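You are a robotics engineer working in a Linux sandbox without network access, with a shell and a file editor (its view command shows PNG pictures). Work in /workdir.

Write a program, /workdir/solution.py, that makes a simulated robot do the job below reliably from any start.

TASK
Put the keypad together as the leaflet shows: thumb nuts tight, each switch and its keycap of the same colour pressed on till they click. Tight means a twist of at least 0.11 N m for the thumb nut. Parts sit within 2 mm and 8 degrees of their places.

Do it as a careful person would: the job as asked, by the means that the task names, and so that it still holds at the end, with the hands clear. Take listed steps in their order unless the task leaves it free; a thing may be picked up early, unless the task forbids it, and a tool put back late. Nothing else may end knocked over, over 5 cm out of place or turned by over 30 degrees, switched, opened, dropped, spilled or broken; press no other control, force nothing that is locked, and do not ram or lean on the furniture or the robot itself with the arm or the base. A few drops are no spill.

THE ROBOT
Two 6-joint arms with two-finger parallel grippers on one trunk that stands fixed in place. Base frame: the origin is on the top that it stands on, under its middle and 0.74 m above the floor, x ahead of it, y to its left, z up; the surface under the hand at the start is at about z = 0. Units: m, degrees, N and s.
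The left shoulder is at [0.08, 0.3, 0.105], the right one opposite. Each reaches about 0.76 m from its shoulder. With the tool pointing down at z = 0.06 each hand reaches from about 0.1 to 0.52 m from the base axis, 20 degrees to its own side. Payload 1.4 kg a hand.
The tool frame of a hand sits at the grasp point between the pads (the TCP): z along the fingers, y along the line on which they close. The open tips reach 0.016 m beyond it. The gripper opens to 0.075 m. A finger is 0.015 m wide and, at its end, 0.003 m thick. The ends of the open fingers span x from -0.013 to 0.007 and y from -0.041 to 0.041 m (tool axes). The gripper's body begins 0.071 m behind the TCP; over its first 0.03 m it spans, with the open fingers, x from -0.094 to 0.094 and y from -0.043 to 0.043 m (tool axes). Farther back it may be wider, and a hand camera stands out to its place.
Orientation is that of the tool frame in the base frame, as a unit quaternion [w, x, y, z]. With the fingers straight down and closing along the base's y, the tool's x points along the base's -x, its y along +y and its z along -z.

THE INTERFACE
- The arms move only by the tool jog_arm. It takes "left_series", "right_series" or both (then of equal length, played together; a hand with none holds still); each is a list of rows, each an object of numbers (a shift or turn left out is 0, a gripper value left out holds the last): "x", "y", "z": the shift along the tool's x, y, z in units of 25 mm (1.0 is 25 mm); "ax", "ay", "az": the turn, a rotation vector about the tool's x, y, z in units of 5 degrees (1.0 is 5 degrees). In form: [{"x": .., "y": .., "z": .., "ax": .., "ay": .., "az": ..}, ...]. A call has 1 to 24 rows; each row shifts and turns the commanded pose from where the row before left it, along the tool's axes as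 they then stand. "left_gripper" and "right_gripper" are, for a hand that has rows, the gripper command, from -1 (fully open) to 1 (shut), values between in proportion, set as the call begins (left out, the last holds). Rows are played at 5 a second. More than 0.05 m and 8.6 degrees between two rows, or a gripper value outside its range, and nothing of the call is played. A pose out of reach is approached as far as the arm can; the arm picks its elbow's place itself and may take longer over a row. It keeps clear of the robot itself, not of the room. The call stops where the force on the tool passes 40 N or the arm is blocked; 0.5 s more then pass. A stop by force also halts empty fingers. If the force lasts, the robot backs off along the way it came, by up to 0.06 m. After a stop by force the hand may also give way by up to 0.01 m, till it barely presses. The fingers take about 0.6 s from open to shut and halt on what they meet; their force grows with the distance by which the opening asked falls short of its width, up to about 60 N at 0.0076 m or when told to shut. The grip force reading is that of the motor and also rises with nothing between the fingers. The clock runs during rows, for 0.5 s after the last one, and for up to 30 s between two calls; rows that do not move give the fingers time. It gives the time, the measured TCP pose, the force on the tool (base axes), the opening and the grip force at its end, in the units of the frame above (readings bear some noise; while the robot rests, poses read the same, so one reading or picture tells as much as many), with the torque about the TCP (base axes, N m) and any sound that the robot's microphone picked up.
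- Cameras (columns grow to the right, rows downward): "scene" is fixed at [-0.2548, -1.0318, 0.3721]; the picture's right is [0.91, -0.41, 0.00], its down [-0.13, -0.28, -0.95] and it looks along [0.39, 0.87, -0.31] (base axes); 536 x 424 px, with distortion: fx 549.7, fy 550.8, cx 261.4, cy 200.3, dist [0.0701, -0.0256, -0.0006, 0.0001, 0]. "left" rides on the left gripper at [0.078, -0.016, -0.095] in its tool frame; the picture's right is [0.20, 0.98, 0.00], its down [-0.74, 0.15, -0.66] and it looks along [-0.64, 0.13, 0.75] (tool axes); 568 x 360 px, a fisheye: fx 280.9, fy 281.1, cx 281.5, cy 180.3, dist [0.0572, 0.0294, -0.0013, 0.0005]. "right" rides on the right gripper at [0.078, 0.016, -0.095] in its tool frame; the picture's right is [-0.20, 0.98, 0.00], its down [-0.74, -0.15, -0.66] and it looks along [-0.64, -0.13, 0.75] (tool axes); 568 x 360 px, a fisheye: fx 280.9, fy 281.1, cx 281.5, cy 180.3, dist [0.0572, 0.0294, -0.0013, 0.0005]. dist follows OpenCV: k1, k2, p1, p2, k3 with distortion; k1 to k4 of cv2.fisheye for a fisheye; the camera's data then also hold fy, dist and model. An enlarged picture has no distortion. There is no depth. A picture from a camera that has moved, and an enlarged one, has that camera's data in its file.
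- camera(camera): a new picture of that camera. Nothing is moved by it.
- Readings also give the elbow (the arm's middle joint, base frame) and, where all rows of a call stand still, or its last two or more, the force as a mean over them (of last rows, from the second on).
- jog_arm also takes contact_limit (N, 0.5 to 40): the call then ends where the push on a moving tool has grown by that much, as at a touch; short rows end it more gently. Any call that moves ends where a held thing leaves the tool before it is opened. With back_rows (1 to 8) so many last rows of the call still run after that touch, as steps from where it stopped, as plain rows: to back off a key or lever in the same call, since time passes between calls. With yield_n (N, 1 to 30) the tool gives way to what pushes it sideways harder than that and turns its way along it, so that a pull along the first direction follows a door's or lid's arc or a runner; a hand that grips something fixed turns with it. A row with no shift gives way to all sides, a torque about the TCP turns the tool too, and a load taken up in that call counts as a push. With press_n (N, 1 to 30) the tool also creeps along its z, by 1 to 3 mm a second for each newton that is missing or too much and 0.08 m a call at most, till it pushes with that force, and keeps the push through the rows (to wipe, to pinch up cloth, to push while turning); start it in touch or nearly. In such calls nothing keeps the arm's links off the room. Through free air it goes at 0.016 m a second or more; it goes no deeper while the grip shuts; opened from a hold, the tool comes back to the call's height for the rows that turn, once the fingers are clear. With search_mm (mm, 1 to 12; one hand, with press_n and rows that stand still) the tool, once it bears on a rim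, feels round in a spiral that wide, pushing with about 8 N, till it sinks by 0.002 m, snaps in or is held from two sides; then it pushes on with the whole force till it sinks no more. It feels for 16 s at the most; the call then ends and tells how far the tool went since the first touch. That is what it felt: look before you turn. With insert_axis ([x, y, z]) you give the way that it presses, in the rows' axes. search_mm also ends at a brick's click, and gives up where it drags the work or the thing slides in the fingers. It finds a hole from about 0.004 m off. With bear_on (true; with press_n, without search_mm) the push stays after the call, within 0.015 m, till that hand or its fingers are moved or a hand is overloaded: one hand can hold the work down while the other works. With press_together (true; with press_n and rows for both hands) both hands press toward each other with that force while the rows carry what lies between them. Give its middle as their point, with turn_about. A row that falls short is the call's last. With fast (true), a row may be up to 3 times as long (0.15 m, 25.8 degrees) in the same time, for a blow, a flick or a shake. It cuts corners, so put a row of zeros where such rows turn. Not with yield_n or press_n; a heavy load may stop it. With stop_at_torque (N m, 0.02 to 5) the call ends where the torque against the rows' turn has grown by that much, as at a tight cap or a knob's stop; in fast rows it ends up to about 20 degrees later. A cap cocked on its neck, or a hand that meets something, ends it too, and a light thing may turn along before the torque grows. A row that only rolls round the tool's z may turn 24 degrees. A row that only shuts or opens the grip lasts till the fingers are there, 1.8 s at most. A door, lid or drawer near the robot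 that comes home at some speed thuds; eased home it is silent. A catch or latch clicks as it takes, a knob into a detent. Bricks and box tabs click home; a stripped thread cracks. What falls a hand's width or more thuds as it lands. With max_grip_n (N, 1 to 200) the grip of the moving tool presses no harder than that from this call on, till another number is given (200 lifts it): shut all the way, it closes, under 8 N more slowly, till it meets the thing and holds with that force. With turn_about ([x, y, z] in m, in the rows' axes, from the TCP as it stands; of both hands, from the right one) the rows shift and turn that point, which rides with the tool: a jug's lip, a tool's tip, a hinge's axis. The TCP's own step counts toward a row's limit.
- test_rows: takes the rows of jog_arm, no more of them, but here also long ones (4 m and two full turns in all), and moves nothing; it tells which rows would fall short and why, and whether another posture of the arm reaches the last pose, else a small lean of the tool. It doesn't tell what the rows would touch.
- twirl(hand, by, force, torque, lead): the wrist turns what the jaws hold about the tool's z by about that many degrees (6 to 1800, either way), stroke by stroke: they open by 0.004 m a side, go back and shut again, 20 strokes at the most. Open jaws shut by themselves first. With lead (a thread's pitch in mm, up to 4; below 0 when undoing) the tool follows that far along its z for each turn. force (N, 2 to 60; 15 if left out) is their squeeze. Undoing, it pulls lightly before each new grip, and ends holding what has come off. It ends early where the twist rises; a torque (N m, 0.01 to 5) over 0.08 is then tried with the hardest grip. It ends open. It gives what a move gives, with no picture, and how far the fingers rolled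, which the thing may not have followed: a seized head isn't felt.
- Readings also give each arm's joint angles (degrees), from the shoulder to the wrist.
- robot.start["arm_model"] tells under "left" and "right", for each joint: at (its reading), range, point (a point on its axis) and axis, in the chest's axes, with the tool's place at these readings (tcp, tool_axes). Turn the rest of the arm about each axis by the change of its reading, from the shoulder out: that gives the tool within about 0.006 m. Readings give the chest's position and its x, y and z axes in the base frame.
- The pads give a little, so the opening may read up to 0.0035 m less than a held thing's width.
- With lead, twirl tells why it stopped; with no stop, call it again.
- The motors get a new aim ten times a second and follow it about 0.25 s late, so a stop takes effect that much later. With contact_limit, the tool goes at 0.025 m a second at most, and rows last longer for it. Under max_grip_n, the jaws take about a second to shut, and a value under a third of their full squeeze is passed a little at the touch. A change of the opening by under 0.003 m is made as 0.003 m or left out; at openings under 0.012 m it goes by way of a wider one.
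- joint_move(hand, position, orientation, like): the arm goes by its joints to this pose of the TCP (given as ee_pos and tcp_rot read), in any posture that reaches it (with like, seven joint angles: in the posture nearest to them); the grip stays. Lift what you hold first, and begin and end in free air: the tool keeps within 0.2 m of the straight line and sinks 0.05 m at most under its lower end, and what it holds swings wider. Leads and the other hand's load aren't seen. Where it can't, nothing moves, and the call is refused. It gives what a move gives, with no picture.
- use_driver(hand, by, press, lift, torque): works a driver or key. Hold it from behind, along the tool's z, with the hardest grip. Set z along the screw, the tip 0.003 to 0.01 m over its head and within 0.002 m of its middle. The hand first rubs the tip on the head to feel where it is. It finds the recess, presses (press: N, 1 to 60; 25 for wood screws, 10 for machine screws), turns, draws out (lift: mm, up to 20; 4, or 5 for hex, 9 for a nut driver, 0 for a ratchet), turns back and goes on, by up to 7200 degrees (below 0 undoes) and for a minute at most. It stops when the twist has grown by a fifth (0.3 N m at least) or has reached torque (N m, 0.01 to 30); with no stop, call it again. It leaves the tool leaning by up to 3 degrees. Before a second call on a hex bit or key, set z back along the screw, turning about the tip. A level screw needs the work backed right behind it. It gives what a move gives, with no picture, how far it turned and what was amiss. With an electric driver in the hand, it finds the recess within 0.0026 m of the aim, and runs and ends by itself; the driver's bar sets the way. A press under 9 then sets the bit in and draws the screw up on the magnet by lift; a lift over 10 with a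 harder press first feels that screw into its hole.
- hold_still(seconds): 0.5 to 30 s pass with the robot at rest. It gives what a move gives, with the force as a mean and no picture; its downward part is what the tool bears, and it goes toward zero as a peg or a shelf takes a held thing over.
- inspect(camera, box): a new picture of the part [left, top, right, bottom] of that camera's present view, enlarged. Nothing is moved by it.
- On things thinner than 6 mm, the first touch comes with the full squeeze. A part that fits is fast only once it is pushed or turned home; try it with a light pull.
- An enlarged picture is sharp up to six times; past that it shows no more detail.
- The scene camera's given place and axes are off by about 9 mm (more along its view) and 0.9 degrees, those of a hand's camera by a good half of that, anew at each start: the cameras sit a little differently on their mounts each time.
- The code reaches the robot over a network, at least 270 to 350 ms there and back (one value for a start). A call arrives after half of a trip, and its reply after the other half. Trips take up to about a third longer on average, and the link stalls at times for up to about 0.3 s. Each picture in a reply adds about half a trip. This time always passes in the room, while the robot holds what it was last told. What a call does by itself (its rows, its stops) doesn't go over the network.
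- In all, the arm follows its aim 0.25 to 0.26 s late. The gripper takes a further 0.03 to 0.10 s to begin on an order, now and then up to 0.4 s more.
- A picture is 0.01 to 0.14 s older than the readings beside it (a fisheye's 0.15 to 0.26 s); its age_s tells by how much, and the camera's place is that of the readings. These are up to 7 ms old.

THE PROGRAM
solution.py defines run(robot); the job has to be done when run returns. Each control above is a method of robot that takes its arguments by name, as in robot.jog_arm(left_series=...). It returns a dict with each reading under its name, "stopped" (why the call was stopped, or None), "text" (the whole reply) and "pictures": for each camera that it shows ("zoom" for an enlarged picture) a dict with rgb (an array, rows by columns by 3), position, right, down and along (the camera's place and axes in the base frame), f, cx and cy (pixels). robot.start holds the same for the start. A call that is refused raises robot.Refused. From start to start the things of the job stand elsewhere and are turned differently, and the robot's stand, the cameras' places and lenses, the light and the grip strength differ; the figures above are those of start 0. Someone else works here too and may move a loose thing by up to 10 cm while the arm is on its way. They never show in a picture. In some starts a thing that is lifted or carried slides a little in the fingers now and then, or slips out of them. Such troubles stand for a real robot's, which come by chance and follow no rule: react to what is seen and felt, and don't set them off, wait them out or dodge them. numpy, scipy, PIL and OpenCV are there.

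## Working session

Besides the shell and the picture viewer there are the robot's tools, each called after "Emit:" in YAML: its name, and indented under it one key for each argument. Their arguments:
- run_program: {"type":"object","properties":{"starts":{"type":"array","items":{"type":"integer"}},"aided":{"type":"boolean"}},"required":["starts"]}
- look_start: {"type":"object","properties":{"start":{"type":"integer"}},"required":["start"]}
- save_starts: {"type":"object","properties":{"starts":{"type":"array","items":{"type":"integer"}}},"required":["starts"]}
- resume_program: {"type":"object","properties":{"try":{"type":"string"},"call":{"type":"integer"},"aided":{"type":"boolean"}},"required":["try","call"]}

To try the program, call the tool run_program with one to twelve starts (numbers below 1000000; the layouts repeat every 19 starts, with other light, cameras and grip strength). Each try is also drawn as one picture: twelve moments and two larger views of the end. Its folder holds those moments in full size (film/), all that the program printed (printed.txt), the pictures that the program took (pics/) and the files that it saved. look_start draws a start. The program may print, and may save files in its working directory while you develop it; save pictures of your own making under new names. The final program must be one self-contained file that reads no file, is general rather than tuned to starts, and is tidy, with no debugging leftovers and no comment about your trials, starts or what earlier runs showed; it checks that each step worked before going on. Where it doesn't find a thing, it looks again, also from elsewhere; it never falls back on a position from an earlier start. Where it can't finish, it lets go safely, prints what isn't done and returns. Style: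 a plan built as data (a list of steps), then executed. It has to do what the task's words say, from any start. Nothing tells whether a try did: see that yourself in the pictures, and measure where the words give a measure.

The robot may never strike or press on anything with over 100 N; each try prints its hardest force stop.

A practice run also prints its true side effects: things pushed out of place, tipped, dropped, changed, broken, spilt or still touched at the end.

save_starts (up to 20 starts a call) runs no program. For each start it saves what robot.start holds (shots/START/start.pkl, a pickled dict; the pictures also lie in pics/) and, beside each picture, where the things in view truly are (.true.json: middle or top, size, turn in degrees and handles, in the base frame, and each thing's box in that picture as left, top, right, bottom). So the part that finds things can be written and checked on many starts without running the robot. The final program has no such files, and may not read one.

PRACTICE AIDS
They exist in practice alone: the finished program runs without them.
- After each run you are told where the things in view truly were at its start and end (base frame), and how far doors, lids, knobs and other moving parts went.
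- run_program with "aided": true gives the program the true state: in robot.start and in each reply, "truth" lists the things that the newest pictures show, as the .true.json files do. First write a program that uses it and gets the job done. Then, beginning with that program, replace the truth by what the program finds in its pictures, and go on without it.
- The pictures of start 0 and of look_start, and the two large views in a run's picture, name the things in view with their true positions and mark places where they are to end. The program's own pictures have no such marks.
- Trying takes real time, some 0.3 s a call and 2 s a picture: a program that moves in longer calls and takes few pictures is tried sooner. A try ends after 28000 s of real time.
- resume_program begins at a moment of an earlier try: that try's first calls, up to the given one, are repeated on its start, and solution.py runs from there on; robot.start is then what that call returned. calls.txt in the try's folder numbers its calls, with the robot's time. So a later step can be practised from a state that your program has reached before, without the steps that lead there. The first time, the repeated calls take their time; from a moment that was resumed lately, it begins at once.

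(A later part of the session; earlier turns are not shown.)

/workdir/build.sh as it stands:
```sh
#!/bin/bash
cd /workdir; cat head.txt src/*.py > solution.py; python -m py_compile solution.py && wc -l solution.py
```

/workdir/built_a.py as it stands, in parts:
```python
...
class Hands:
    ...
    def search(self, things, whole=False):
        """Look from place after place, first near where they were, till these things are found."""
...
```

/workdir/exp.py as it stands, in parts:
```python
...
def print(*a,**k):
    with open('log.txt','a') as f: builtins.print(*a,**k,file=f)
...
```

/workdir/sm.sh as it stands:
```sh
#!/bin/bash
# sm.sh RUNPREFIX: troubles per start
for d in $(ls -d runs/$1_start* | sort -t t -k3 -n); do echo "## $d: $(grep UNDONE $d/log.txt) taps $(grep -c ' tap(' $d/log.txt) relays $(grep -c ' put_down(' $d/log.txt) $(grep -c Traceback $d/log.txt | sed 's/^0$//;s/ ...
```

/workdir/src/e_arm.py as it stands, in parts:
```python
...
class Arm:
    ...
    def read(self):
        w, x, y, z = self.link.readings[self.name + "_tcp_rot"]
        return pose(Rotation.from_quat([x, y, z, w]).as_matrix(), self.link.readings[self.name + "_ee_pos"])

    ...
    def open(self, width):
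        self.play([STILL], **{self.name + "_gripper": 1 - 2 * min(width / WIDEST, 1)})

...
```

Emit:
run_program:
  starts: [19,20,21,22,23,24,26,27,29,30,34,37]

```text
start 19: the program ran to its end; ended at 1548 s after 1136 calls; force stops 0; side effects: none; picture: runs/054_start19/film.png
truly, at the start (base frame, m): keypad case middle [0.333, -0.187, 0.015], turned -72.0 degrees; circuit board middle [0.352, 0.06, 0.013], turned -90.0 degrees; switch plate middle [0.334, -0.424, 0.016], turned -90.0 degrees; thumb nut middle [0.151, 0.158, 0.012], turned -114.0 degrees; thumb nut middle [0.402, -0.426, 0.006], turned -81.0 degrees; red switch middle [0.107, 0.104, 0.008], turned -6.0 degrees; orange switch middle [0.205, -0.154, 0.008], turned 74.0 degrees; yellow switch middle [0.323, 0.15, 0.014], turned 28.0 degrees; green switch middle [0.307, -0.037, 0.014], turned 131.0 degrees; blue switch middle [0.038, -0.102, 0.008], turned -143.0 degrees; purple switch middle [0.437, 0.056, 0.008], turned 127.0 degrees; red keycap middle [0.286, -0.471, 0.012], turned 30.0 degrees; orange keycap middle [0.226, -0.254, 0.006], turned -160.0 degrees; yellow keycap middle [0.143, -0.448, 0.012], turned 45.0 degrees; green keycap middle [0.088, -0.445, 0.006], turned -156.0 degrees; blue keycap middle [0.245, -0.206, 0.006], turned 35.0 degrees
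truly, at the end (base frame, m): keypad case middle [0.334, -0.187, 0.015], turned -73.0 degrees; circuit board middle [0.336, -0.186, 0.014], turned -73.0 degrees; switch plate middle [0.334, -0.187, 0.02], turned 107.0 degrees; thumb nut middle [0.359, -0.269, 0.028], turned -21.0 degrees; thumb nut middle [0.308, -0.105, 0.028], turned 127.0 degrees; red switch middle [0.319, -0.141, 0.025], turned 107.0 degrees; orange switch middle [0.325, -0.16, 0.025], turned -162.0 degrees; yellow switch middle [0.331, -0.178, 0.025], turned 107.0 degrees; green switch middle [0.336, -0.196, 0.025], turned 17.0 degrees; blue switch middle [0.342, -0.214, 0.025], turned 107.0 degrees; purple switch middle [0.348, -0.232, 0.025], turned 18.0 degrees; red keycap middle [0.319, -0.141, 0.035], turned -163.0 degrees; orange keycap middle [0.325, -0.16, 0.035], turned 18.0 degrees; yellow keycap middle [0.331, -0.178, 0.035], turned -72.0 degrees; green keycap middle [0.336, -0.196, 0.035], turned -73.0 degrees; blue keycap middle [0.342, -0.214, 0.035], turned -73.0 degrees
click the orange switch: the orange switch isn't where it was
undone 0

start 20: the program ran to its end; ended at 1441 s after 994 calls; force stops 0; side effects: none; picture: runs/054_start20/film.png
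truly, at the start (base frame, m): keypad case middle [0.253, -0.077, 0.015], turned 178.0 degrees; circuit board middle [0.477, 0.181, 0.013], turned -89.0 degrees; switch plate middle [0.462, -0.333, 0.016], turned -92.0 degrees; thumb nut middle [0.235, 0.183, 0.006], turned 101.0 degrees; thumb nut middle [0.177, -0.198, 0.006], turned 1.0 degrees; red switch middle [0.296, -0.013, 0.008], turned -106.0 degrees; orange switch middle [0.281, 0.143, 0.014], turned 180.0 degrees; yellow switch middle [0.224, -0.167, 0.008], turned 175.0 degrees; green switch middle [0.589, 0.195, 0.008], turned 84.0 degrees; blue switch middle [0.414, 0.215, 0.014], turned 127.0 degrees; purple switch middle [0.417, -0.055, 0.008], turned -10.0 degrees; red keycap middle [0.178, -0.495, 0.006], turned 164.0 degrees; orange keycap middle [0.4, -0.155, 0.006], turned -2.0 degrees; yellow keycap middle [0.302, -0.395, 0.012], turned 136.0 degrees; green keycap middle [0.497, -0.039, 0.006], turned -108.0 degrees; blue keycap middle [0.28, -0.179, 0.006], turned -104.0 degrees
truly, at the end (base frame, m): keypad case middle [0.253, -0.078, 0.015], turned 179.0 degrees; circuit board middle [0.253, -0.08, 0.014], turned 179.0 degrees; switch plate middle [0.253, -0.078, 0.02], turned -1.0 degrees; thumb nut middle [0.167, -0.076, 0.028], turned 121.0 degrees; thumb nut middle [0.339, -0.08, 0.028], turned 138.0 degrees; red switch middle [0.301, -0.079, 0.025], turned 178.0 degrees; orange switch middle [0.282, -0.079, 0.025], turned 89.0 degrees; green switch middle [0.244, -0.078, 0.025], turned 88.0 degrees; blue switch middle [0.225, -0.078, 0.025], turned 178.0 degrees; purple switch middle [0.206, -0.077, 0.025], turned -91.0 degrees; red keycap middle [0.301, -0.079, 0.035], turned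 -91.0 degrees; orange keycap middle [0.282, -0.079, 0.035], turned -1.0 degrees; yellow keycap middle [0.263, -0.078, 0.035], turned 179.0 degrees; green keycap middle [0.244, -0.078, 0.035], turned 179.0 degrees; blue keycap middle [0.225, -0.078, 0.035], turned -92.0 degrees; purple keycap middle [0.206, -0.077, 0.035], turned -2.0 degrees
undone 0

start 21: the program ran to its end; ended at 2031 s after 1610 calls; force stops 0; side effects: none; picture: runs/054_start21/film.png
truly, at the start (base frame, m): keypad case middle [0.3, 0.07, 0.015], turned -90.0 degrees; circuit board middle [0.397, 0.344, 0.013], turned -95.0 degrees; switch plate middle [0.347, -0.177, 0.016], turned -92.0 degrees; thumb nut middle [0.249, 0.201, 0.006], turned -30.0 degrees; thumb nut middle [0.364, -0.013, 0.006], turned -152.0 degrees; orange switch middle [0.449, 0.172, 0.008], turned -173.0 degrees; yellow switch middle [0.159, 0.279, 0.006], turned -13.0 degrees; green switch middle [0.39, 0.436, 0.014], turned -4.0 degrees; blue switch middle [0.29, 0.214, 0.008], turned -134.0 degrees; purple switch middle [0.107, 0.112, 0.008], turned -5.0 degrees; red keycap middle [0.432, -0.024, 0.006], turned 157.0 degrees; orange keycap middle [0.338, -0.312, 0.006], turned 57.0 degrees; yellow keycap middle [0.244, 0.037, 0.006], turned -173.0 degrees; green keycap middle [0.202, -0.254, 0.012], turned -58.0 degrees; blue keycap middle [0.132, -0.122, 0.01], turned 120.0 degrees; purple keycap middle [0.166, -0.017, 0.006], turned 84.0 degrees
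truly, at the end (base frame, m): keypad case middle [0.277, 0.082, 0.015], turned -109.0 degrees; circuit board middle [0.279, 0.081, 0.014], turned -109.0 degrees; switch plate middle [0.277, 0.082, 0.02], turned -109.0 degrees; thumb nut middle [0.306, 0.163, 0.028], turned 33.0 degrees; thumb nut middle [0.249, 0.001, 0.028], turned -144.0 degrees; orange switch middle [0.287, 0.109, 0.025], turned -19.0 degrees; green switch middle [0.274, 0.073, 0.025], turned -109.0 degrees; blue switch middle [0.268, 0.055, 0.025], turned 161.0 degrees; purple switch middle [0.262, 0.037, 0.025], turned -109.0 degrees; red keycap middle [0.293, 0.127, 0.035], turned -110.0 degrees; orange keycap middle [0.287, 0.109, 0.035], turned 161.0 degrees; yellow keycap middle [0.281, 0.091, 0.035], turned 71.0 degrees; green keycap middle [0.274, 0.073, 0.035], turned -109.0 degrees; blue keycap middle [0.268, 0.055, 0.035], turned -20.0 degrees; purple keycap middle [0.262, 0.037, 0.035], turned 71.0 degrees; switch board middle [0.31, 0.351, 0.007], turned -95.0 degrees
click the red switch: the fingers don't get to the red switch
click the yellow keycap: there is no way to take it
undone 0

start 22: the program ran to its end; ended at 1561 s after 1137 calls; force stops 0; side effects: none; picture: runs/054_start22/film.png
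truly, at the start (base frame, m): keypad case middle [0.224, 0.152, 0.015], turned 2.0 degrees; circuit board middle [0.452, 0.31, 0.013], turned -90.0 degrees; switch plate middle [0.368, -0.113, 0.016], turned -87.0 degrees; thumb nut middle [0.161, 0.231, 0.006], turned -65.0 degrees; thumb nut middle [0.444, -0.067, 0.006], turned -119.0 degrees; red switch middle [0.298, 0.39, 0.014], turned -79.0 degrees; orange switch middle [0.421, 0.128, 0.008], turned 145.0 degrees; yellow switch middle [0.404, 0.407, 0.014], turned 119.0 degrees; green switch middle [0.176, 0.357, 0.008], turned -74.0 degrees; blue switch middle [0.51, 0.318, 0.008], turned 161.0 degrees; purple switch middle [0.416, 0.215, 0.014], turned -164.0 degrees; red keycap middle [0.149, -0.021, 0.009], turned -14.0 degrees; orange keycap middle [0.472, 0.069, 0.006], turned -140.0 degrees; yellow keycap middle [0.314, -0.073, 0.012], turned 25.0 degrees; green keycap middle [0.415, 0.17, 0.006], turned 125.0 degrees; blue keycap middle [0.297, -0.25, 0.006], turned 110.0 degrees
truly, at the end (base frame, m): keypad case middle [0.224, 0.153, 0.015], turned 1.0 degrees; circuit board middle [0.224, 0.156, 0.014], turned 1.0 degrees; switch plate middle [0.224, 0.153, 0.02], turned 1.0 degrees; thumb nut middle [0.138, 0.152, 0.028], turned -41.0 degrees; thumb nut middle [0.31, 0.155, 0.028], turned -14.0 degrees; orange switch middle [0.195, 0.153, 0.025], turned -179.0 degrees; purple switch middle [0.271, 0.154, 0.025], turned -89.0 degrees; red keycap middle [0.176, 0.152, 0.035], turned 2.0 degrees; orange keycap middle [0.195, 0.153, 0.035], turned 1.0 degrees; yellow keycap middle [0.214, 0.153, 0.035], turned -179.0 degrees; green keycap middle [0.233, 0.154, 0.035], turned -179.0 degrees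; blue keycap middle [0.252, 0.154, 0.035], turned -179.0 degrees; purple keycap middle [0.271, 0.154, 0.035], turned 91.0 degrees; cell middle [0.37, -0.49, 0.015], turned -90.0 degrees; switch board middle [0.365, 0.31, 0.007], turned -90.0 degrees; rest middle [0.37, -0.49, 0.007], turned -90.0 degrees
click the blue keycap: the blue keycap isn't where it was
undone 0

start 23: the program ran to its end; ended at 2459 s after 1806 calls; force stops 0; side effects: none; picture: runs/054_start23/film.png
truly, at the start (base frame, m): keypad case middle [0.426, 0.211, 0.015], turned 78.0 degrees; circuit board middle [0.472, 0.452, 0.013], turned -87.0 degrees; switch plate middle [0.443, -0.019, 0.016], turned -92.0 degrees; thumb nut middle [0.181, 0.2, 0.006], turned -67.0 degrees; thumb nut middle [0.146, 0.146, 0.006], turned 122.0 degrees; red switch middle [0.393, 0.494, 0.014], turned 145.0 degrees; orange switch middle [0.181, 0.537, 0.008], turned 125.0 degrees; yellow switch middle [0.41, 0.539, 0.014], turned -4.0 degrees; green switch middle [0.119, 0.467, 0.008], turned -103.0 degrees; blue switch middle [0.306, 0.593, 0.008], turned -9.0 degrees; purple switch middle [0.406, 0.331, 0.006], turned -78.0 degrees; red keycap middle [0.059, 0.059, 0.006], turned 50.0 degrees; orange keycap middle [0.259, 0.154, 0.006], turned 146.0 degrees; yellow keycap middle [0.57, -0.033, 0.006], turned 125.0 degrees; green keycap middle [0.353, 0.071, 0.012], turned 49.0 degrees; blue keycap middle [0.519, -0.099, 0.006], turned 164.0 degrees
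truly, at the end (base frame, m): keypad case middle [0.425, 0.212, 0.015], turned 78.0 degrees; circuit board middle [0.423, 0.212, 0.014], turned 78.0 degrees; switch plate middle [0.425, 0.212, 0.02], turned -102.0 degrees; thumb nut middle [0.407, 0.127, 0.028], turned -20.0 degrees; thumb nut middle [0.443, 0.296, 0.028], turned -151.0 degrees; red switch middle [0.415, 0.165, 0.025], turned -12.0 degrees; orange switch middle [0.419, 0.184, 0.025], turned -12.0 degrees; yellow switch middle [0.423, 0.202, 0.025], turned 168.0 degrees; green switch middle [0.427, 0.221, 0.025], turned -12.0 degrees; blue switch middle [0.431, 0.239, 0.025], turned -12.0 degrees; purple switch middle [0.435, 0.258, 0.025], turned -102.0 degrees; red keycap middle [0.415, 0.165, 0.035], turned 78.0 degrees; orange keycap middle [0.419, 0.184, 0.035], turned 78.0 degrees; yellow keycap middle [0.423, 0.202, 0.035], turned 78.0 degrees; green keycap middle [0.427, 0.221, 0.035], turned 168.0 degrees; blue keycap middle [0.431, 0.239, 0.035], turned -102.0 degrees
click the purple switch: it can't be brought to its seat
click the purple switch: it can't be brought to its seat
undone 0

start 24: the program ran to its end; ended at 1566 s after 1110 calls; force stops 0; side effects: none; picture: runs/054_start24/film.png
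truly, at the start (base frame, m): keypad case middle [0.356, 0.216, 0.015], turned -95.0 degrees; circuit board middle [0.452, 0.46, 0.013], turned -90.0 degrees; switch plate middle [0.45, -0.02, 0.016], turned -90.0 degrees; thumb nut middle [0.504, 0.455, 0.006], turned -40.0 degrees; thumb nut middle [0.356, -0.132, 0.008], turned 0.0 degrees; red switch middle [0.297, 0.394, 0.014], turned -88.0 degrees; orange switch middle [0.457, 0.191, 0.008], turned 150.0 degrees; yellow switch middle [0.295, 0.29, 0.008], turned 16.0 degrees; green switch middle [0.207, 0.423, 0.008], turned 121.0 degrees; blue switch middle [0.467, 0.368, 0.014], turned 136.0 degrees; purple switch middle [0.394, 0.477, 0.014], turned -153.0 degrees; red keycap middle [0.499, -0.012, 0.009], turned -63.0 degrees; orange keycap middle [0.309, -0.113, 0.012], turned -152.0 degrees; yellow keycap middle [0.57, -0.036, 0.006], turned -6.0 degrees; green keycap middle [0.276, 0.247, 0.006], turned -173.0 degrees; blue keycap middle [0.223, -0.148, 0.006], turned -15.0 degrees
truly, at the end (base frame, m): keypad case middle [0.358, 0.215, 0.015], turned -95.0 degrees; switch plate middle [0.358, 0.215, 0.02], turned -95.0 degrees; thumb nut middle [0.366, 0.301, 0.028], turned -82.0 degrees; thumb nut middle [0.35, 0.13, 0.028], turned 75.0 degrees; red switch middle [0.362, 0.263, 0.025], turned -6.0 degrees; green switch middle [0.357, 0.206, 0.025], turned 85.0 degrees; blue switch middle [0.355, 0.187, 0.025], turned 84.0 degrees; purple switch middle [0.353, 0.168, 0.025], turned 84.0 degrees; red keycap middle [0.362, 0.263, 0.035], turned 84.0 degrees; orange keycap middle [0.36, 0.244, 0.035], turned -6.0 degrees; yellow keycap middle [0.359, 0.225, 0.035], turned -95.0 degrees; green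 keycap middle [0.357, 0.206, 0.035], turned 84.0 degrees; blue keycap middle [0.355, 0.187, 0.035], turned -5.0 degrees; purple keycap middle [0.353, 0.168, 0.035], turned -95.0 degrees; cell middle [0.37, -0.34, 0.015], turned -90.0 degrees; switch board middle [0.365, 0.46, 0.007], turned -90.0 degrees
undone 0

start 26: the program ran to its end; ended at 1458 s after 1028 calls; force stops 0; side effects: none; picture: runs/054_start26/film.png
truly, at the start (base frame, m): keypad case middle [0.36, -0.175, 0.015], turned -85.0 degrees; circuit board middle [0.43, 0.06, 0.013], turned -86.0 degrees; switch plate middle [0.444, -0.431, 0.016], turned -91.0 degrees; thumb nut middle [0.267, -0.129, 0.006], turned -152.0 degrees; thumb nut middle [0.291, -0.476, 0.012], turned 125.0 degrees; red switch middle [0.427, -0.183, 0.008], turned -129.0 degrees; orange switch middle [0.138, 0.191, 0.008], turned -38.0 degrees; yellow switch middle [0.199, -0.205, 0.008], turned -147.0 degrees; green switch middle [0.295, -0.294, 0.008], turned -118.0 degrees; blue switch middle [0.532, 0.093, 0.008], turned 137.0 degrees; purple switch middle [0.469, -0.097, 0.008], turned 142.0 degrees; red keycap middle [0.162, -0.344, 0.006], turned -13.0 degrees; orange keycap middle [0.174, -0.577, 0.006], turned -93.0 degrees; yellow keycap middle [0.39, -0.347, 0.012], turned -102.0 degrees; green keycap middle [0.258, -0.196, 0.006], turned 101.0 degrees; blue keycap middle [0.473, -0.17, 0.006], turned 89.0 degrees
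truly, at the end (base frame, m): keypad case middle [0.361, -0.175, 0.015], turned -85.0 degrees; circuit board middle [0.363, -0.175, 0.014], turned -85.0 degrees; switch plate middle [0.361, -0.175, 0.02], turned 95.0 degrees; thumb nut middle [0.368, -0.261, 0.028], turned -106.0 degrees; thumb nut middle [0.354, -0.089, 0.028], turned -98.0 degrees; red switch middle [0.357, -0.128, 0.025], turned -85.0 degrees; orange switch middle [0.358, -0.147, 0.025], turned 96.0 degrees; yellow switch middle [0.36, -0.166, 0.025], turned -175.0 degrees; green switch middle [0.362, -0.185, 0.025], turned -175.0 degrees; blue switch middle [0.363, -0.204, 0.025], turned 5.0 degrees; purple switch middle [0.365, -0.223, 0.025], turned -85.0 degrees; red keycap middle [0.357, -0.128, 0.035], turned -174.0 degrees; orange keycap middle [0.358, -0.147, 0.035], turned 95.0 degrees; yellow keycap middle [0.36, -0.166, 0.035], turned 5.0 degrees; green keycap middle [0.362, -0.185, 0.035], turned 5.0 degrees; blue keycap middle [0.363, -0.204, 0.035], turned 95.0 degrees
undone 0

start 27: the program ran to its end; ended at 1704 s after 1210 calls; force stops 0; side effects: none; picture: runs/054_start27/film.png
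truly, at the start (base frame, m): keypad case middle [0.395, -0.024, 0.015], turned -17.0 degrees; circuit board middle [0.462, 0.166, 0.013], turned -85.0 degrees; switch plate middle [0.45, -0.32, 0.016], turned -90.0 degrees; thumb nut middle [0.301, 0.263, 0.008], turned -175.0 degrees; thumb nut middle [0.341, -0.427, 0.007], turned -157.0 degrees; red switch middle [0.166, 0.095, 0.008], turned -92.0 degrees; orange switch middle [0.36, -0.188, 0.008], turned 55.0 degrees; yellow switch middle [0.388, -0.131, 0.008], turned 71.0 degrees; green switch middle [0.171, -0.08, 0.008], turned -116.0 degrees; blue switch middle [0.303, 0.127, 0.014], turned -15.0 degrees; purple switch middle [0.276, 0.213, 0.014], turned 20.0 degrees; red keycap middle [0.501, -0.121, 0.006], turned 88.0 degrees; orange keycap middle [0.25, -0.026, 0.006], turned 4.0 degrees; yellow keycap middle [0.318, -0.128, 0.006], turned -37.0 degrees; green keycap middle [0.397, -0.376, 0.012], turned 95.0 degrees; blue keycap middle [0.497, -0.344, 0.009], turned -101.0 degrees
truly, at the end (base frame, m): keypad case middle [0.38, -0.054, 0.015], turned -41.0 degrees; circuit board middle [0.381, -0.052, 0.014], turned -41.0 degrees; switch plate middle [0.379, -0.054, 0.02], turned -41.0 degrees; thumb nut middle [0.445, -0.11, 0.028], turned -69.0 degrees; thumb nut middle [0.315, 0.002, 0.028], turned 59.0 degrees; red switch middle [0.344, -0.023, 0.025], turned -131.0 degrees; yellow switch middle [0.373, -0.048, 0.025], turned 139.0 degrees; green switch middle [0.387, -0.06, 0.025], turned 140.0 degrees; blue switch middle [0.402, -0.072, 0.025], turned -131.0 degrees; purple switch middle [0.416, -0.085, 0.025], turned -131.0 degrees; red keycap middle [0.344, -0.023, 0.035], turned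 -131.0 degrees; orange keycap middle [0.358, -0.035, 0.035], turned 49.0 degrees; yellow keycap middle [0.373, -0.048, 0.035], turned 49.0 degrees; green keycap middle [0.387, -0.06, 0.035], turned 49.0 degrees; blue keycap middle [0.402, -0.072, 0.035], turned -131.0 degrees; purple keycap middle [0.416, -0.085, 0.035], turned -131.0 degrees
undone 0

start 29: the program ran to its end; ended at 1680 s after 1186 calls; force stops 0; side effects: none; picture: runs/054_start29/film.png
truly, at the start (base frame, m): keypad case middle [0.308, 0.071, 0.015], turned -87.0 degrees; circuit board middle [0.407, 0.321, 0.013], turned -94.0 degrees; switch plate middle [0.413, -0.165, 0.016], turned -94.0 degrees; thumb nut middle [0.244, 0.368, 0.012], turned 132.0 degrees; thumb nut middle [0.318, -0.318, 0.006], turned -11.0 degrees; red switch middle [0.412, 0.199, 0.006], turned 167.0 degrees; orange switch middle [0.114, 0.178, 0.008], turned -1.0 degrees; yellow switch middle [0.211, 0.139, 0.008], turned 28.0 degrees; green switch middle [0.274, 0.288, 0.014], turned 34.0 degrees; blue switch middle [0.323, 0.211, 0.008], turned 111.0 degrees; red keycap middle [0.039, -0.155, 0.006], turned -94.0 degrees; orange keycap middle [0.262, -0.111, 0.012], turned 152.0 degrees; yellow keycap middle [0.166, -0.132, 0.006], turned 154.0 degrees; green keycap middle [0.256, -0.299, 0.006], turned 79.0 degrees; blue keycap middle [0.22, 0.058, 0.006], turned 3.0 degrees; purple keycap middle [0.137, -0.078, 0.006], turned -17.0 degrees
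truly, at the end (base frame, m): keypad case middle [0.309, 0.071, 0.015], turned -88.0 degrees; circuit board middle [0.311, 0.071, 0.014], turned -88.0 degrees; switch plate middle [0.309, 0.071, 0.02], turned -88.0 degrees; thumb nut middle [0.306, 0.157, 0.028], turned 120.0 degrees; thumb nut middle [0.311, -0.015, 0.028], turned 140.0 degrees; red switch middle [0.307, 0.118, 0.025], turned -178.0 degrees; orange switch middle [0.308, 0.099, 0.025], turned -89.0 degrees; yellow switch middle [0.309, 0.08, 0.025], turned 2.0 degrees; green switch middle [0.309, 0.061, 0.025], turned -89.0 degrees; blue switch middle [0.31, 0.042, 0.025], turned 2.0 degrees; red keycap middle [0.307, 0.118, 0.035], turned 2.0 degrees; orange keycap middle [0.308, 0.099, 0.035], turned 92.0 degrees; yellow keycap middle [0.309, 0.08, 0.035], turned 92.0 degrees; green keycap middle [0.309, 0.061, 0.035], turned 91.0 degrees; blue keycap middle [0.31, 0.042, 0.035], turned 2.0 degrees; purple keycap middle [0.31, 0.023, 0.035], turned 2.0 degrees
undone 0

start 30: the program ran to its end; ended at 1658 s after 1202 calls; force stops 0; side effects: none; picture: runs/054_start30/film.png
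truly, at the start (base frame, m): keypad case middle [0.384, 0.19, 0.015], turned -179.0 degrees; circuit board middle [0.431, 0.368, 0.013], turned -88.0 degrees; switch plate middle [0.452, -0.144, 0.016], turned -86.0 degrees; thumb nut middle [0.244, 0.452, 0.012], turned 146.0 degrees; thumb nut middle [0.292, -0.103, 0.012], turned 130.0 degrees; red switch middle [0.359, 0.304, 0.014], turned -71.0 degrees; orange switch middle [0.363, 0.458, 0.014], turned -88.0 degrees; yellow switch middle [0.458, 0.279, 0.014], turned 115.0 degrees; green switch middle [0.343, 0.125, 0.008], turned 110.0 degrees; blue switch middle [0.558, 0.289, 0.008], turned -120.0 degrees; purple switch middle [0.163, 0.343, 0.008], turned -177.0 degrees; red keycap middle [0.469, 0.088, 0.006], turned -162.0 degrees; orange keycap middle [0.15, 0.027, 0.006], turned -39.0 degrees; yellow keycap middle [0.375, -0.003, 0.006], turned 29.0 degrees; green keycap middle [0.193, -0.144, 0.006], turned 3.0 degrees; blue keycap middle [0.205, -0.082, 0.006], turned -160.0 degrees
truly, at the end (base frame, m): keypad case middle [0.355, 0.205, 0.015], turned 179.0 degrees; circuit board middle [0.355, 0.203, 0.014], turned 179.0 degrees; switch plate middle [0.355, 0.205, 0.02], turned -1.0 degrees; thumb nut middle [0.441, 0.204, 0.028], turned 176.0 degrees; thumb nut middle [0.269, 0.207, 0.028], turned 120.0 degrees; red switch middle [0.403, 0.205, 0.025], turned -91.0 degrees; yellow switch middle [0.365, 0.205, 0.025], turned 179.0 degrees; green switch middle [0.346, 0.206, 0.025], turned 179.0 degrees; blue switch middle [0.327, 0.206, 0.025], turned -91.0 degrees; purple switch middle [0.308, 0.206, 0.025], turned 89.0 degrees; red keycap middle [0.403, 0.205, 0.035], turned -91.0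 degrees; orange keycap middle [0.384, 0.205, 0.035], turned -1.0 degrees; yellow keycap middle [0.365, 0.205, 0.035], turned 179.0 degrees; green keycap middle [0.346, 0.206, 0.035], turned 89.0 degrees; blue keycap middle [0.327, 0.206, 0.035], turned -1.0 degrees; purple keycap middle [0.308, 0.206, 0.035], turned 89.0 degrees
lay the plate: it doesn't lie on its seat
click the blue switch: the blue switch isn't where it was
click the blue switch: the blue switch isn't where it was
undone 0

start 34: the program ran to its end; ended at 2240 s after 1552 calls; force stops 0; side effects: none; picture: runs/054_start34/film.png
truly, at the start (base frame, m): keypad case middle [0.108, 0.077, 0.015], turned 100.0 degrees; circuit board middle [0.402, 0.26, 0.013], turned -90.0 degrees; switch plate middle [0.395, -0.203, 0.016], turned -89.0 degrees; thumb nut middle [0.225, 0.176, 0.012], turned 99.0 degrees; thumb nut middle [0.363, 0.08, 0.006], turned 120.0 degrees; red switch middle [0.453, 0.334, 0.008], turned -114.0 degrees; orange switch middle [0.272, 0.279, 0.014], turned 51.0 degrees; yellow switch middle [0.503, 0.289, 0.008], turned -48.0 degrees; green switch middle [0.26, 0.359, 0.014], turned -144.0 degrees; blue switch middle [0.372, 0.379, 0.007], turned 67.0 degrees; purple switch middle [0.136, 0.23, 0.008], turned 53.0 degrees; red keycap middle [0.434, -0.25, 0.012], turned 9.0 degrees; orange keycap middle [0.338, 0.025, 0.006], turned 83.0 degrees; yellow keycap middle [0.307, -0.39, 0.006], turned 64.0 degrees; green keycap middle [0.218, -0.063, 0.006], turned 163.0 degrees; blue keycap middle [0.113, -0.12, 0.006], turned 92.0 degrees
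truly, at the end (base frame, m): keypad case middle [0.111, 0.077, 0.015], turned 102.0 degrees; circuit board middle [0.109, 0.077, 0.014], turned 102.0 degrees; switch plate middle [0.111, 0.077, 0.02], turned 102.0 degrees; thumb nut middle [0.129, -0.007, 0.028], turned 36.0 degrees; thumb nut middle [0.093, 0.162, 0.028], turned 125.0 degrees; red switch middle [0.121, 0.031, 0.025], turned -79.0 degrees; orange switch middle [0.117, 0.049, 0.025], turned 12.0 degrees; yellow switch middle [0.113, 0.068, 0.025], turned -168.0 degrees; green switch middle [0.109, 0.087, 0.025], turned 102.0 degrees; blue switch middle [0.105, 0.105, 0.025], turned 102.0 degrees; purple switch middle [0.101, 0.124, 0.025], turned 101.0 degrees; red keycap middle [0.121, 0.031, 0.035], turned -168.0 degrees; orange keycap middle [0.117, 0.049, 0.035], turned 102.0 degrees; yellow keycap middle [0.113, 0.068, 0.035], turned -168.0 degrees; green keycap middle [0.109, 0.087, 0.035], turned 102.0 degrees; blue keycap middle [0.105, 0.105, 0.035], turned 11.0 degrees
undone 0

start 37: the program ran to its end; ended at 1767 s after 1349 calls; force stops 0; side effects: none; picture: runs/054_start37/film.png
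truly, at the start (base frame, m): keypad case middle [0.34, -0.083, 0.015], turned -90.0 degrees; circuit board middle [0.449, 0.186, 0.013], turned -84.0 degrees; switch plate middle [0.448, -0.323, 0.016], turned -88.0 degrees; thumb nut middle [0.335, 0.103, 0.012], turned 47.0 degrees; thumb nut middle [0.377, -0.421, 0.012], turned -125.0 degrees; red switch middle [0.271, 0.203, 0.014], turned -160.0 degrees; orange switch middle [0.213, 0.01, 0.008], turned -98.0 degrees; yellow switch middle [0.16, -0.078, 0.008], turned 152.0 degrees; green switch middle [0.142, 0.306, 0.008], turned 1.0 degrees; blue switch middle [0.407, -0.001, 0.008], turned 112.0 degrees; purple switch middle [0.256, -0.059, 0.008], turned 89.0 degrees; red keycap middle [0.491, -0.261, 0.01], turned 16.0 degrees; orange keycap middle [0.234, -0.316, 0.011], turned -28.0 degrees; yellow keycap middle [0.392, -0.289, 0.012], turned -76.0 degrees; green keycap middle [0.267, -0.499, 0.006], turned -93.0 degrees; blue keycap middle [0.455, -0.13, 0.006], turned 29.0 degrees
truly, at the end (base frame, m): keypad case middle [0.341, -0.082, 0.015], turned -90.0 degrees; circuit board middle [0.343, -0.083, 0.014], turned -90.0 degrees; switch plate middle [0.341, -0.082, 0.02], turned 90.0 degrees; thumb nut middle [0.34, -0.168, 0.028], turned 63.0 degrees; thumb nut middle [0.341, 0.004, 0.028], turned 2.0 degrees; red switch middle [0.341, -0.035, 0.025], turned 180.0 degrees; orange switch middle [0.341, -0.054, 0.025], turned -90.0 degrees; blue switch middle [0.341, -0.111, 0.025], turned 90.0 degrees; purple switch middle [0.341, -0.13, 0.025], turned 90.0 degrees; red keycap middle [0.341, -0.035, 0.035], turned 90.0 degrees; orange keycap middle [0.341, -0.054, 0.035], turned -90.0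 degrees; yellow keycap middle [0.341, -0.073, 0.035], turned 0.0 degrees; green keycap middle [0.341, -0.092, 0.035], turned 0.0 degrees; blue keycap middle [0.341, -0.111, 0.035], turned 0.0 degrees; purple keycap middle [0.341, -0.13, 0.035], turned 0.0 degrees; keycap board middle [0.363, -0.327, 0.007], turned -88.0 degrees
click the blue switch: the right arm was stopped in row 18 (right hand): the held thing left the tool; the com
undone 0
```

```bash
cd /workdir && ./build.sh && ./sm.sh 054 6 | cut -c1-140; python - <<'E'
import re
L=open('/workdir/runs/054_start23/log.txt').read()
L=L[L.index('=== STEP 10'):L.index('=== STEP 11')].split('\n')
print(len(L))
print('\n'.join(l[:150] for l in [l for l in L if re.search(r'choose|put_down_pose|PRINT|roll_upright|check_grip\(.\)| seat\(|pick\(',l)][:60]))
E
```

```text
2499 solution.py
## runs/054_start19: UNDONE 0 call 1136 real 1751 taps 1 relays 1 
      1 click the orange switch: the orange switch isn't where it was
## runs/054_start20: UNDONE 0 call 994 real 1563 taps 0 relays 0 
## runs/054_start21: UNDONE 0 call 1610 real 2241 taps 2 relays 4 
      1 click the red switch: the fingers don't get to the red switch
      1 click the yellow keycap: there is no way to take it
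## runs/054_start22: UNDONE 0 call 1137 real 1693 taps 1 relays 1 
      1 click the blue keycap: the blue keycap isn't where it was
## runs/054_start23: UNDONE 0 call 1806 real 2255 taps 0 relays 19 
      2 click the purple switch: it can't be brought to its seat
## runs/054_start24: UNDONE 0 call 1110 real 1672 taps 2 relays 1 
## runs/054_start26: UNDONE 0 call 1028 real 1644 taps 2 relays 1 
## runs/054_start27: UNDONE 0 call 1210 real 1779 taps 1 relays 4 
## runs/054_start29: UNDONE 0 call 1186 real 1776 taps 2 relays 2 
## runs/054_start30: UNDONE 0 call 1202 real 1804 taps 2 relays 3 
      1 lay the plate: it doesn't lie on its seat
      2 click the blue switch: the blue switch isn't where it was
## runs/054_start34: UNDONE 0 call 1552 real 2136 taps 0 relays 7 
## runs/054_start37: UNDONE 0 call 1349 real 1851 taps 1 relays 5 
      1 click the blue switch: the right arm was stopped in row 18 (right hand): the held thing left the tool; the commanded pose is now the
718
783 choose(click the purple switch) -> [purple switch L g(0,-102,0)]  
788 pick(L purple switch g(0,-102,0))
  799 check_grip(L) -> None (array([-15.4,  -0.6,   3.8,  -1.7,  85.2,  -1. ]), np.float64(0.5)) 
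799 put_down_pose(L click the purple switch) -> <202 530 6 h57 t58>  
  811 roll_upright(L 4.26)
    !! roll_upright the purple switch can't be made out in the fingers
818 choose(click the purple switch) -> [purple switch L g(0,-48,0)]  
823 choose(click the purple switch) -> [purple switch L g(0,-102,0)]  
826 pick(L purple switch g(0,-102,0))
  836 check_grip(L) -> None (array([-17.8,  -0. ,   2.4,   0. ,  78.3,  -0. ]), np.float64(0.45)) 
836 put_down_pose(L click the purple switch) -> <202 529 6 h60 t65>  
  847 roll_upright(L 4.08)
    850 check_grip(L) -> None (array([-17.7,  -0.7,   2.4,  -1.5,  76.9,   0.2]), np.float64(0.43)) 
    !! roll_upright the purple switch can't be made out in the fingers
855 choose(click the purple switch) -> [purple switch L g(0,-54,0)]  
860 choose(click the purple switch) -> [purple switch L g(0,-102,0)]  
863 pick(L purple switch g(0,-102,0))
  874 check_grip(L) -> None (array([-18.1,  -0.1,   2.6,   0. ,  77.1,  -0. ]), np.float64(0.43)) 
874 put_down_pose(L click the purple switch) -> <202 529 6 h60 t66>  
  886 roll_upright(L 5.59)
    889 check_grip(L) -> None (array([-15.6,  -0.1,   4.1,  -0. ,  72.5,   0. ]), np.float64(0.45)) 
    891 check_grip(L) -> None (array([-16.7,  -0.6,   2.7,  -0.4,  72.8,   1. ]), np.float64(0.44)) 
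    893 check_grip(L) -> None (array([-17.4,  -0.7,   2.1,  -1. ,  74.4,   0.9]), np.float64(0.44)) 
    895 check_grip(L) -> None (array([-18.6,  -0.8,   0.9,  -1. ,  75.5,   0.8]), np.float64(0.43)) 
899 choose(click the purple switch) -> [purple switch L g(0,-54,0)]  
904 choose(click the purple switch) -> [purple switch L g(0,-102,0)]  
907 pick(L purple switch g(0,-102,0))
  919 check_grip(L) -> None (array([-18.7,  -0. ,   2.7,   0. ,  78.5,   0. ]), np.float64(0.46)) 
919 put_down_pose(L click the purple switch) -> <202 529 6 h60 t65>  
  930 roll_upright(L 4.85)
    933 check_grip(L) -> None (array([-17.1,  -0.5,   3.8,  -0.6,  75.9,   0.8]), np.float64(0.43)) 
    935 check_grip(L) -> None (array([-18.2,  -0.6,   2.5,  -1. ,  75.6,   0.5]), np.float64(0.43)) 
    937 check_grip(L) -> None (array([-16.7,  -0.1,   2.7,  -0. ,  73. ,   0. ]), np.float64(0.37)) 
    939 check_grip(L) -> None (array([-18. ,  -0.8,   1.2,  -1.3,  73.8,   0.9]), np.float64(0.44)) 
942 choose(click the purple switch) -> [purple switch L g(0,-54,0)]  
947 choose(click the purple switch) -> [purple switch L g(0,-96,0)]  
950 pick(L purple switch g(0,-96,0))
  959 check_grip(L) -> None (array([-18.5,  -0.6,   3.4,   0.2,  83.6,   0.3]), np.float64(0.45)) 
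959 put_down_pose(L click the purple switch) -> <202 529 6 h60 t59>  
  971 roll_upright(L 5.64)
    974 check_grip(L) -> None (array([-21.1,  -0.6,  -0. ,   0.8,  83. ,   0.7]), np.float64(0.47)) 
    976 check_grip(L) -> None (array([-19.6,  -0.4,   1.4,   0.9,  83.5,   0.3]), np.float64(0.44)) 
    !! roll_upright the purple switch can't be made out in the fingers
981 choose(click the purple switch) -> [purple switch L g(0,-48,0)]  
986 choose(click the purple switch) -> [purple switch L g(0,-102,0)]  
989 pick(L purple switch g(0,-102,0))
  999 check_grip(L) -> None (array([-20.6,  -0.9,  -0.2,  -0.8,  79.6,  -0.3]), np.float64(0.51)) 
999 put_down_pose(L click the purple switch) -> <202 529 6 h58 t63>  
  1011 roll_upright(L 4.94)
    1014 check_grip(L) -> None (array([-20.2,  -0.5,   1.6,   2. ,  78.4,  -0.6]), np.float64(0.46)) 
    1016 check_grip(L) -> None (array([-20.4,  -0.2,   1.6,   1.2,  78.8,  -0.5]), np.float64(0.48)) 
    1018 check_grip(L) -> None (array([-20.4,  -0.3,   1.7,   0.8,  79.1,  -0.3]), np.float64(0.48)) 
    1020 check_grip(L) -> None (array([-20.7,  -0.4,   1.7,   0.8,  80. ,  -0. ]), np.float64(0.47)) 
1023 choose(click the purple switch) -> [purple switch L g(0,-48,0)]  
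1028 choose(click the purple switch) -> [purple switch L g(0,-102,0)]  
1031 pick(L purple switch g(0,-102,0))
  1043 check_grip(L) -> None (array([-17.4,  -0. ,   1.8,  -0. ,  78.2,  -0. ]), np.float64(0.43)) 
1043 put_down_pose(L click the purple switch) -> <202 529 6 h60 t65>  
  1055 roll_upright(L 5.73)
    1058 check_grip(L) -> None (array([-16.8,  -0.1,   1.5,   0. ,  74.6,  -0. ]), np.float64(0.39)) 
```

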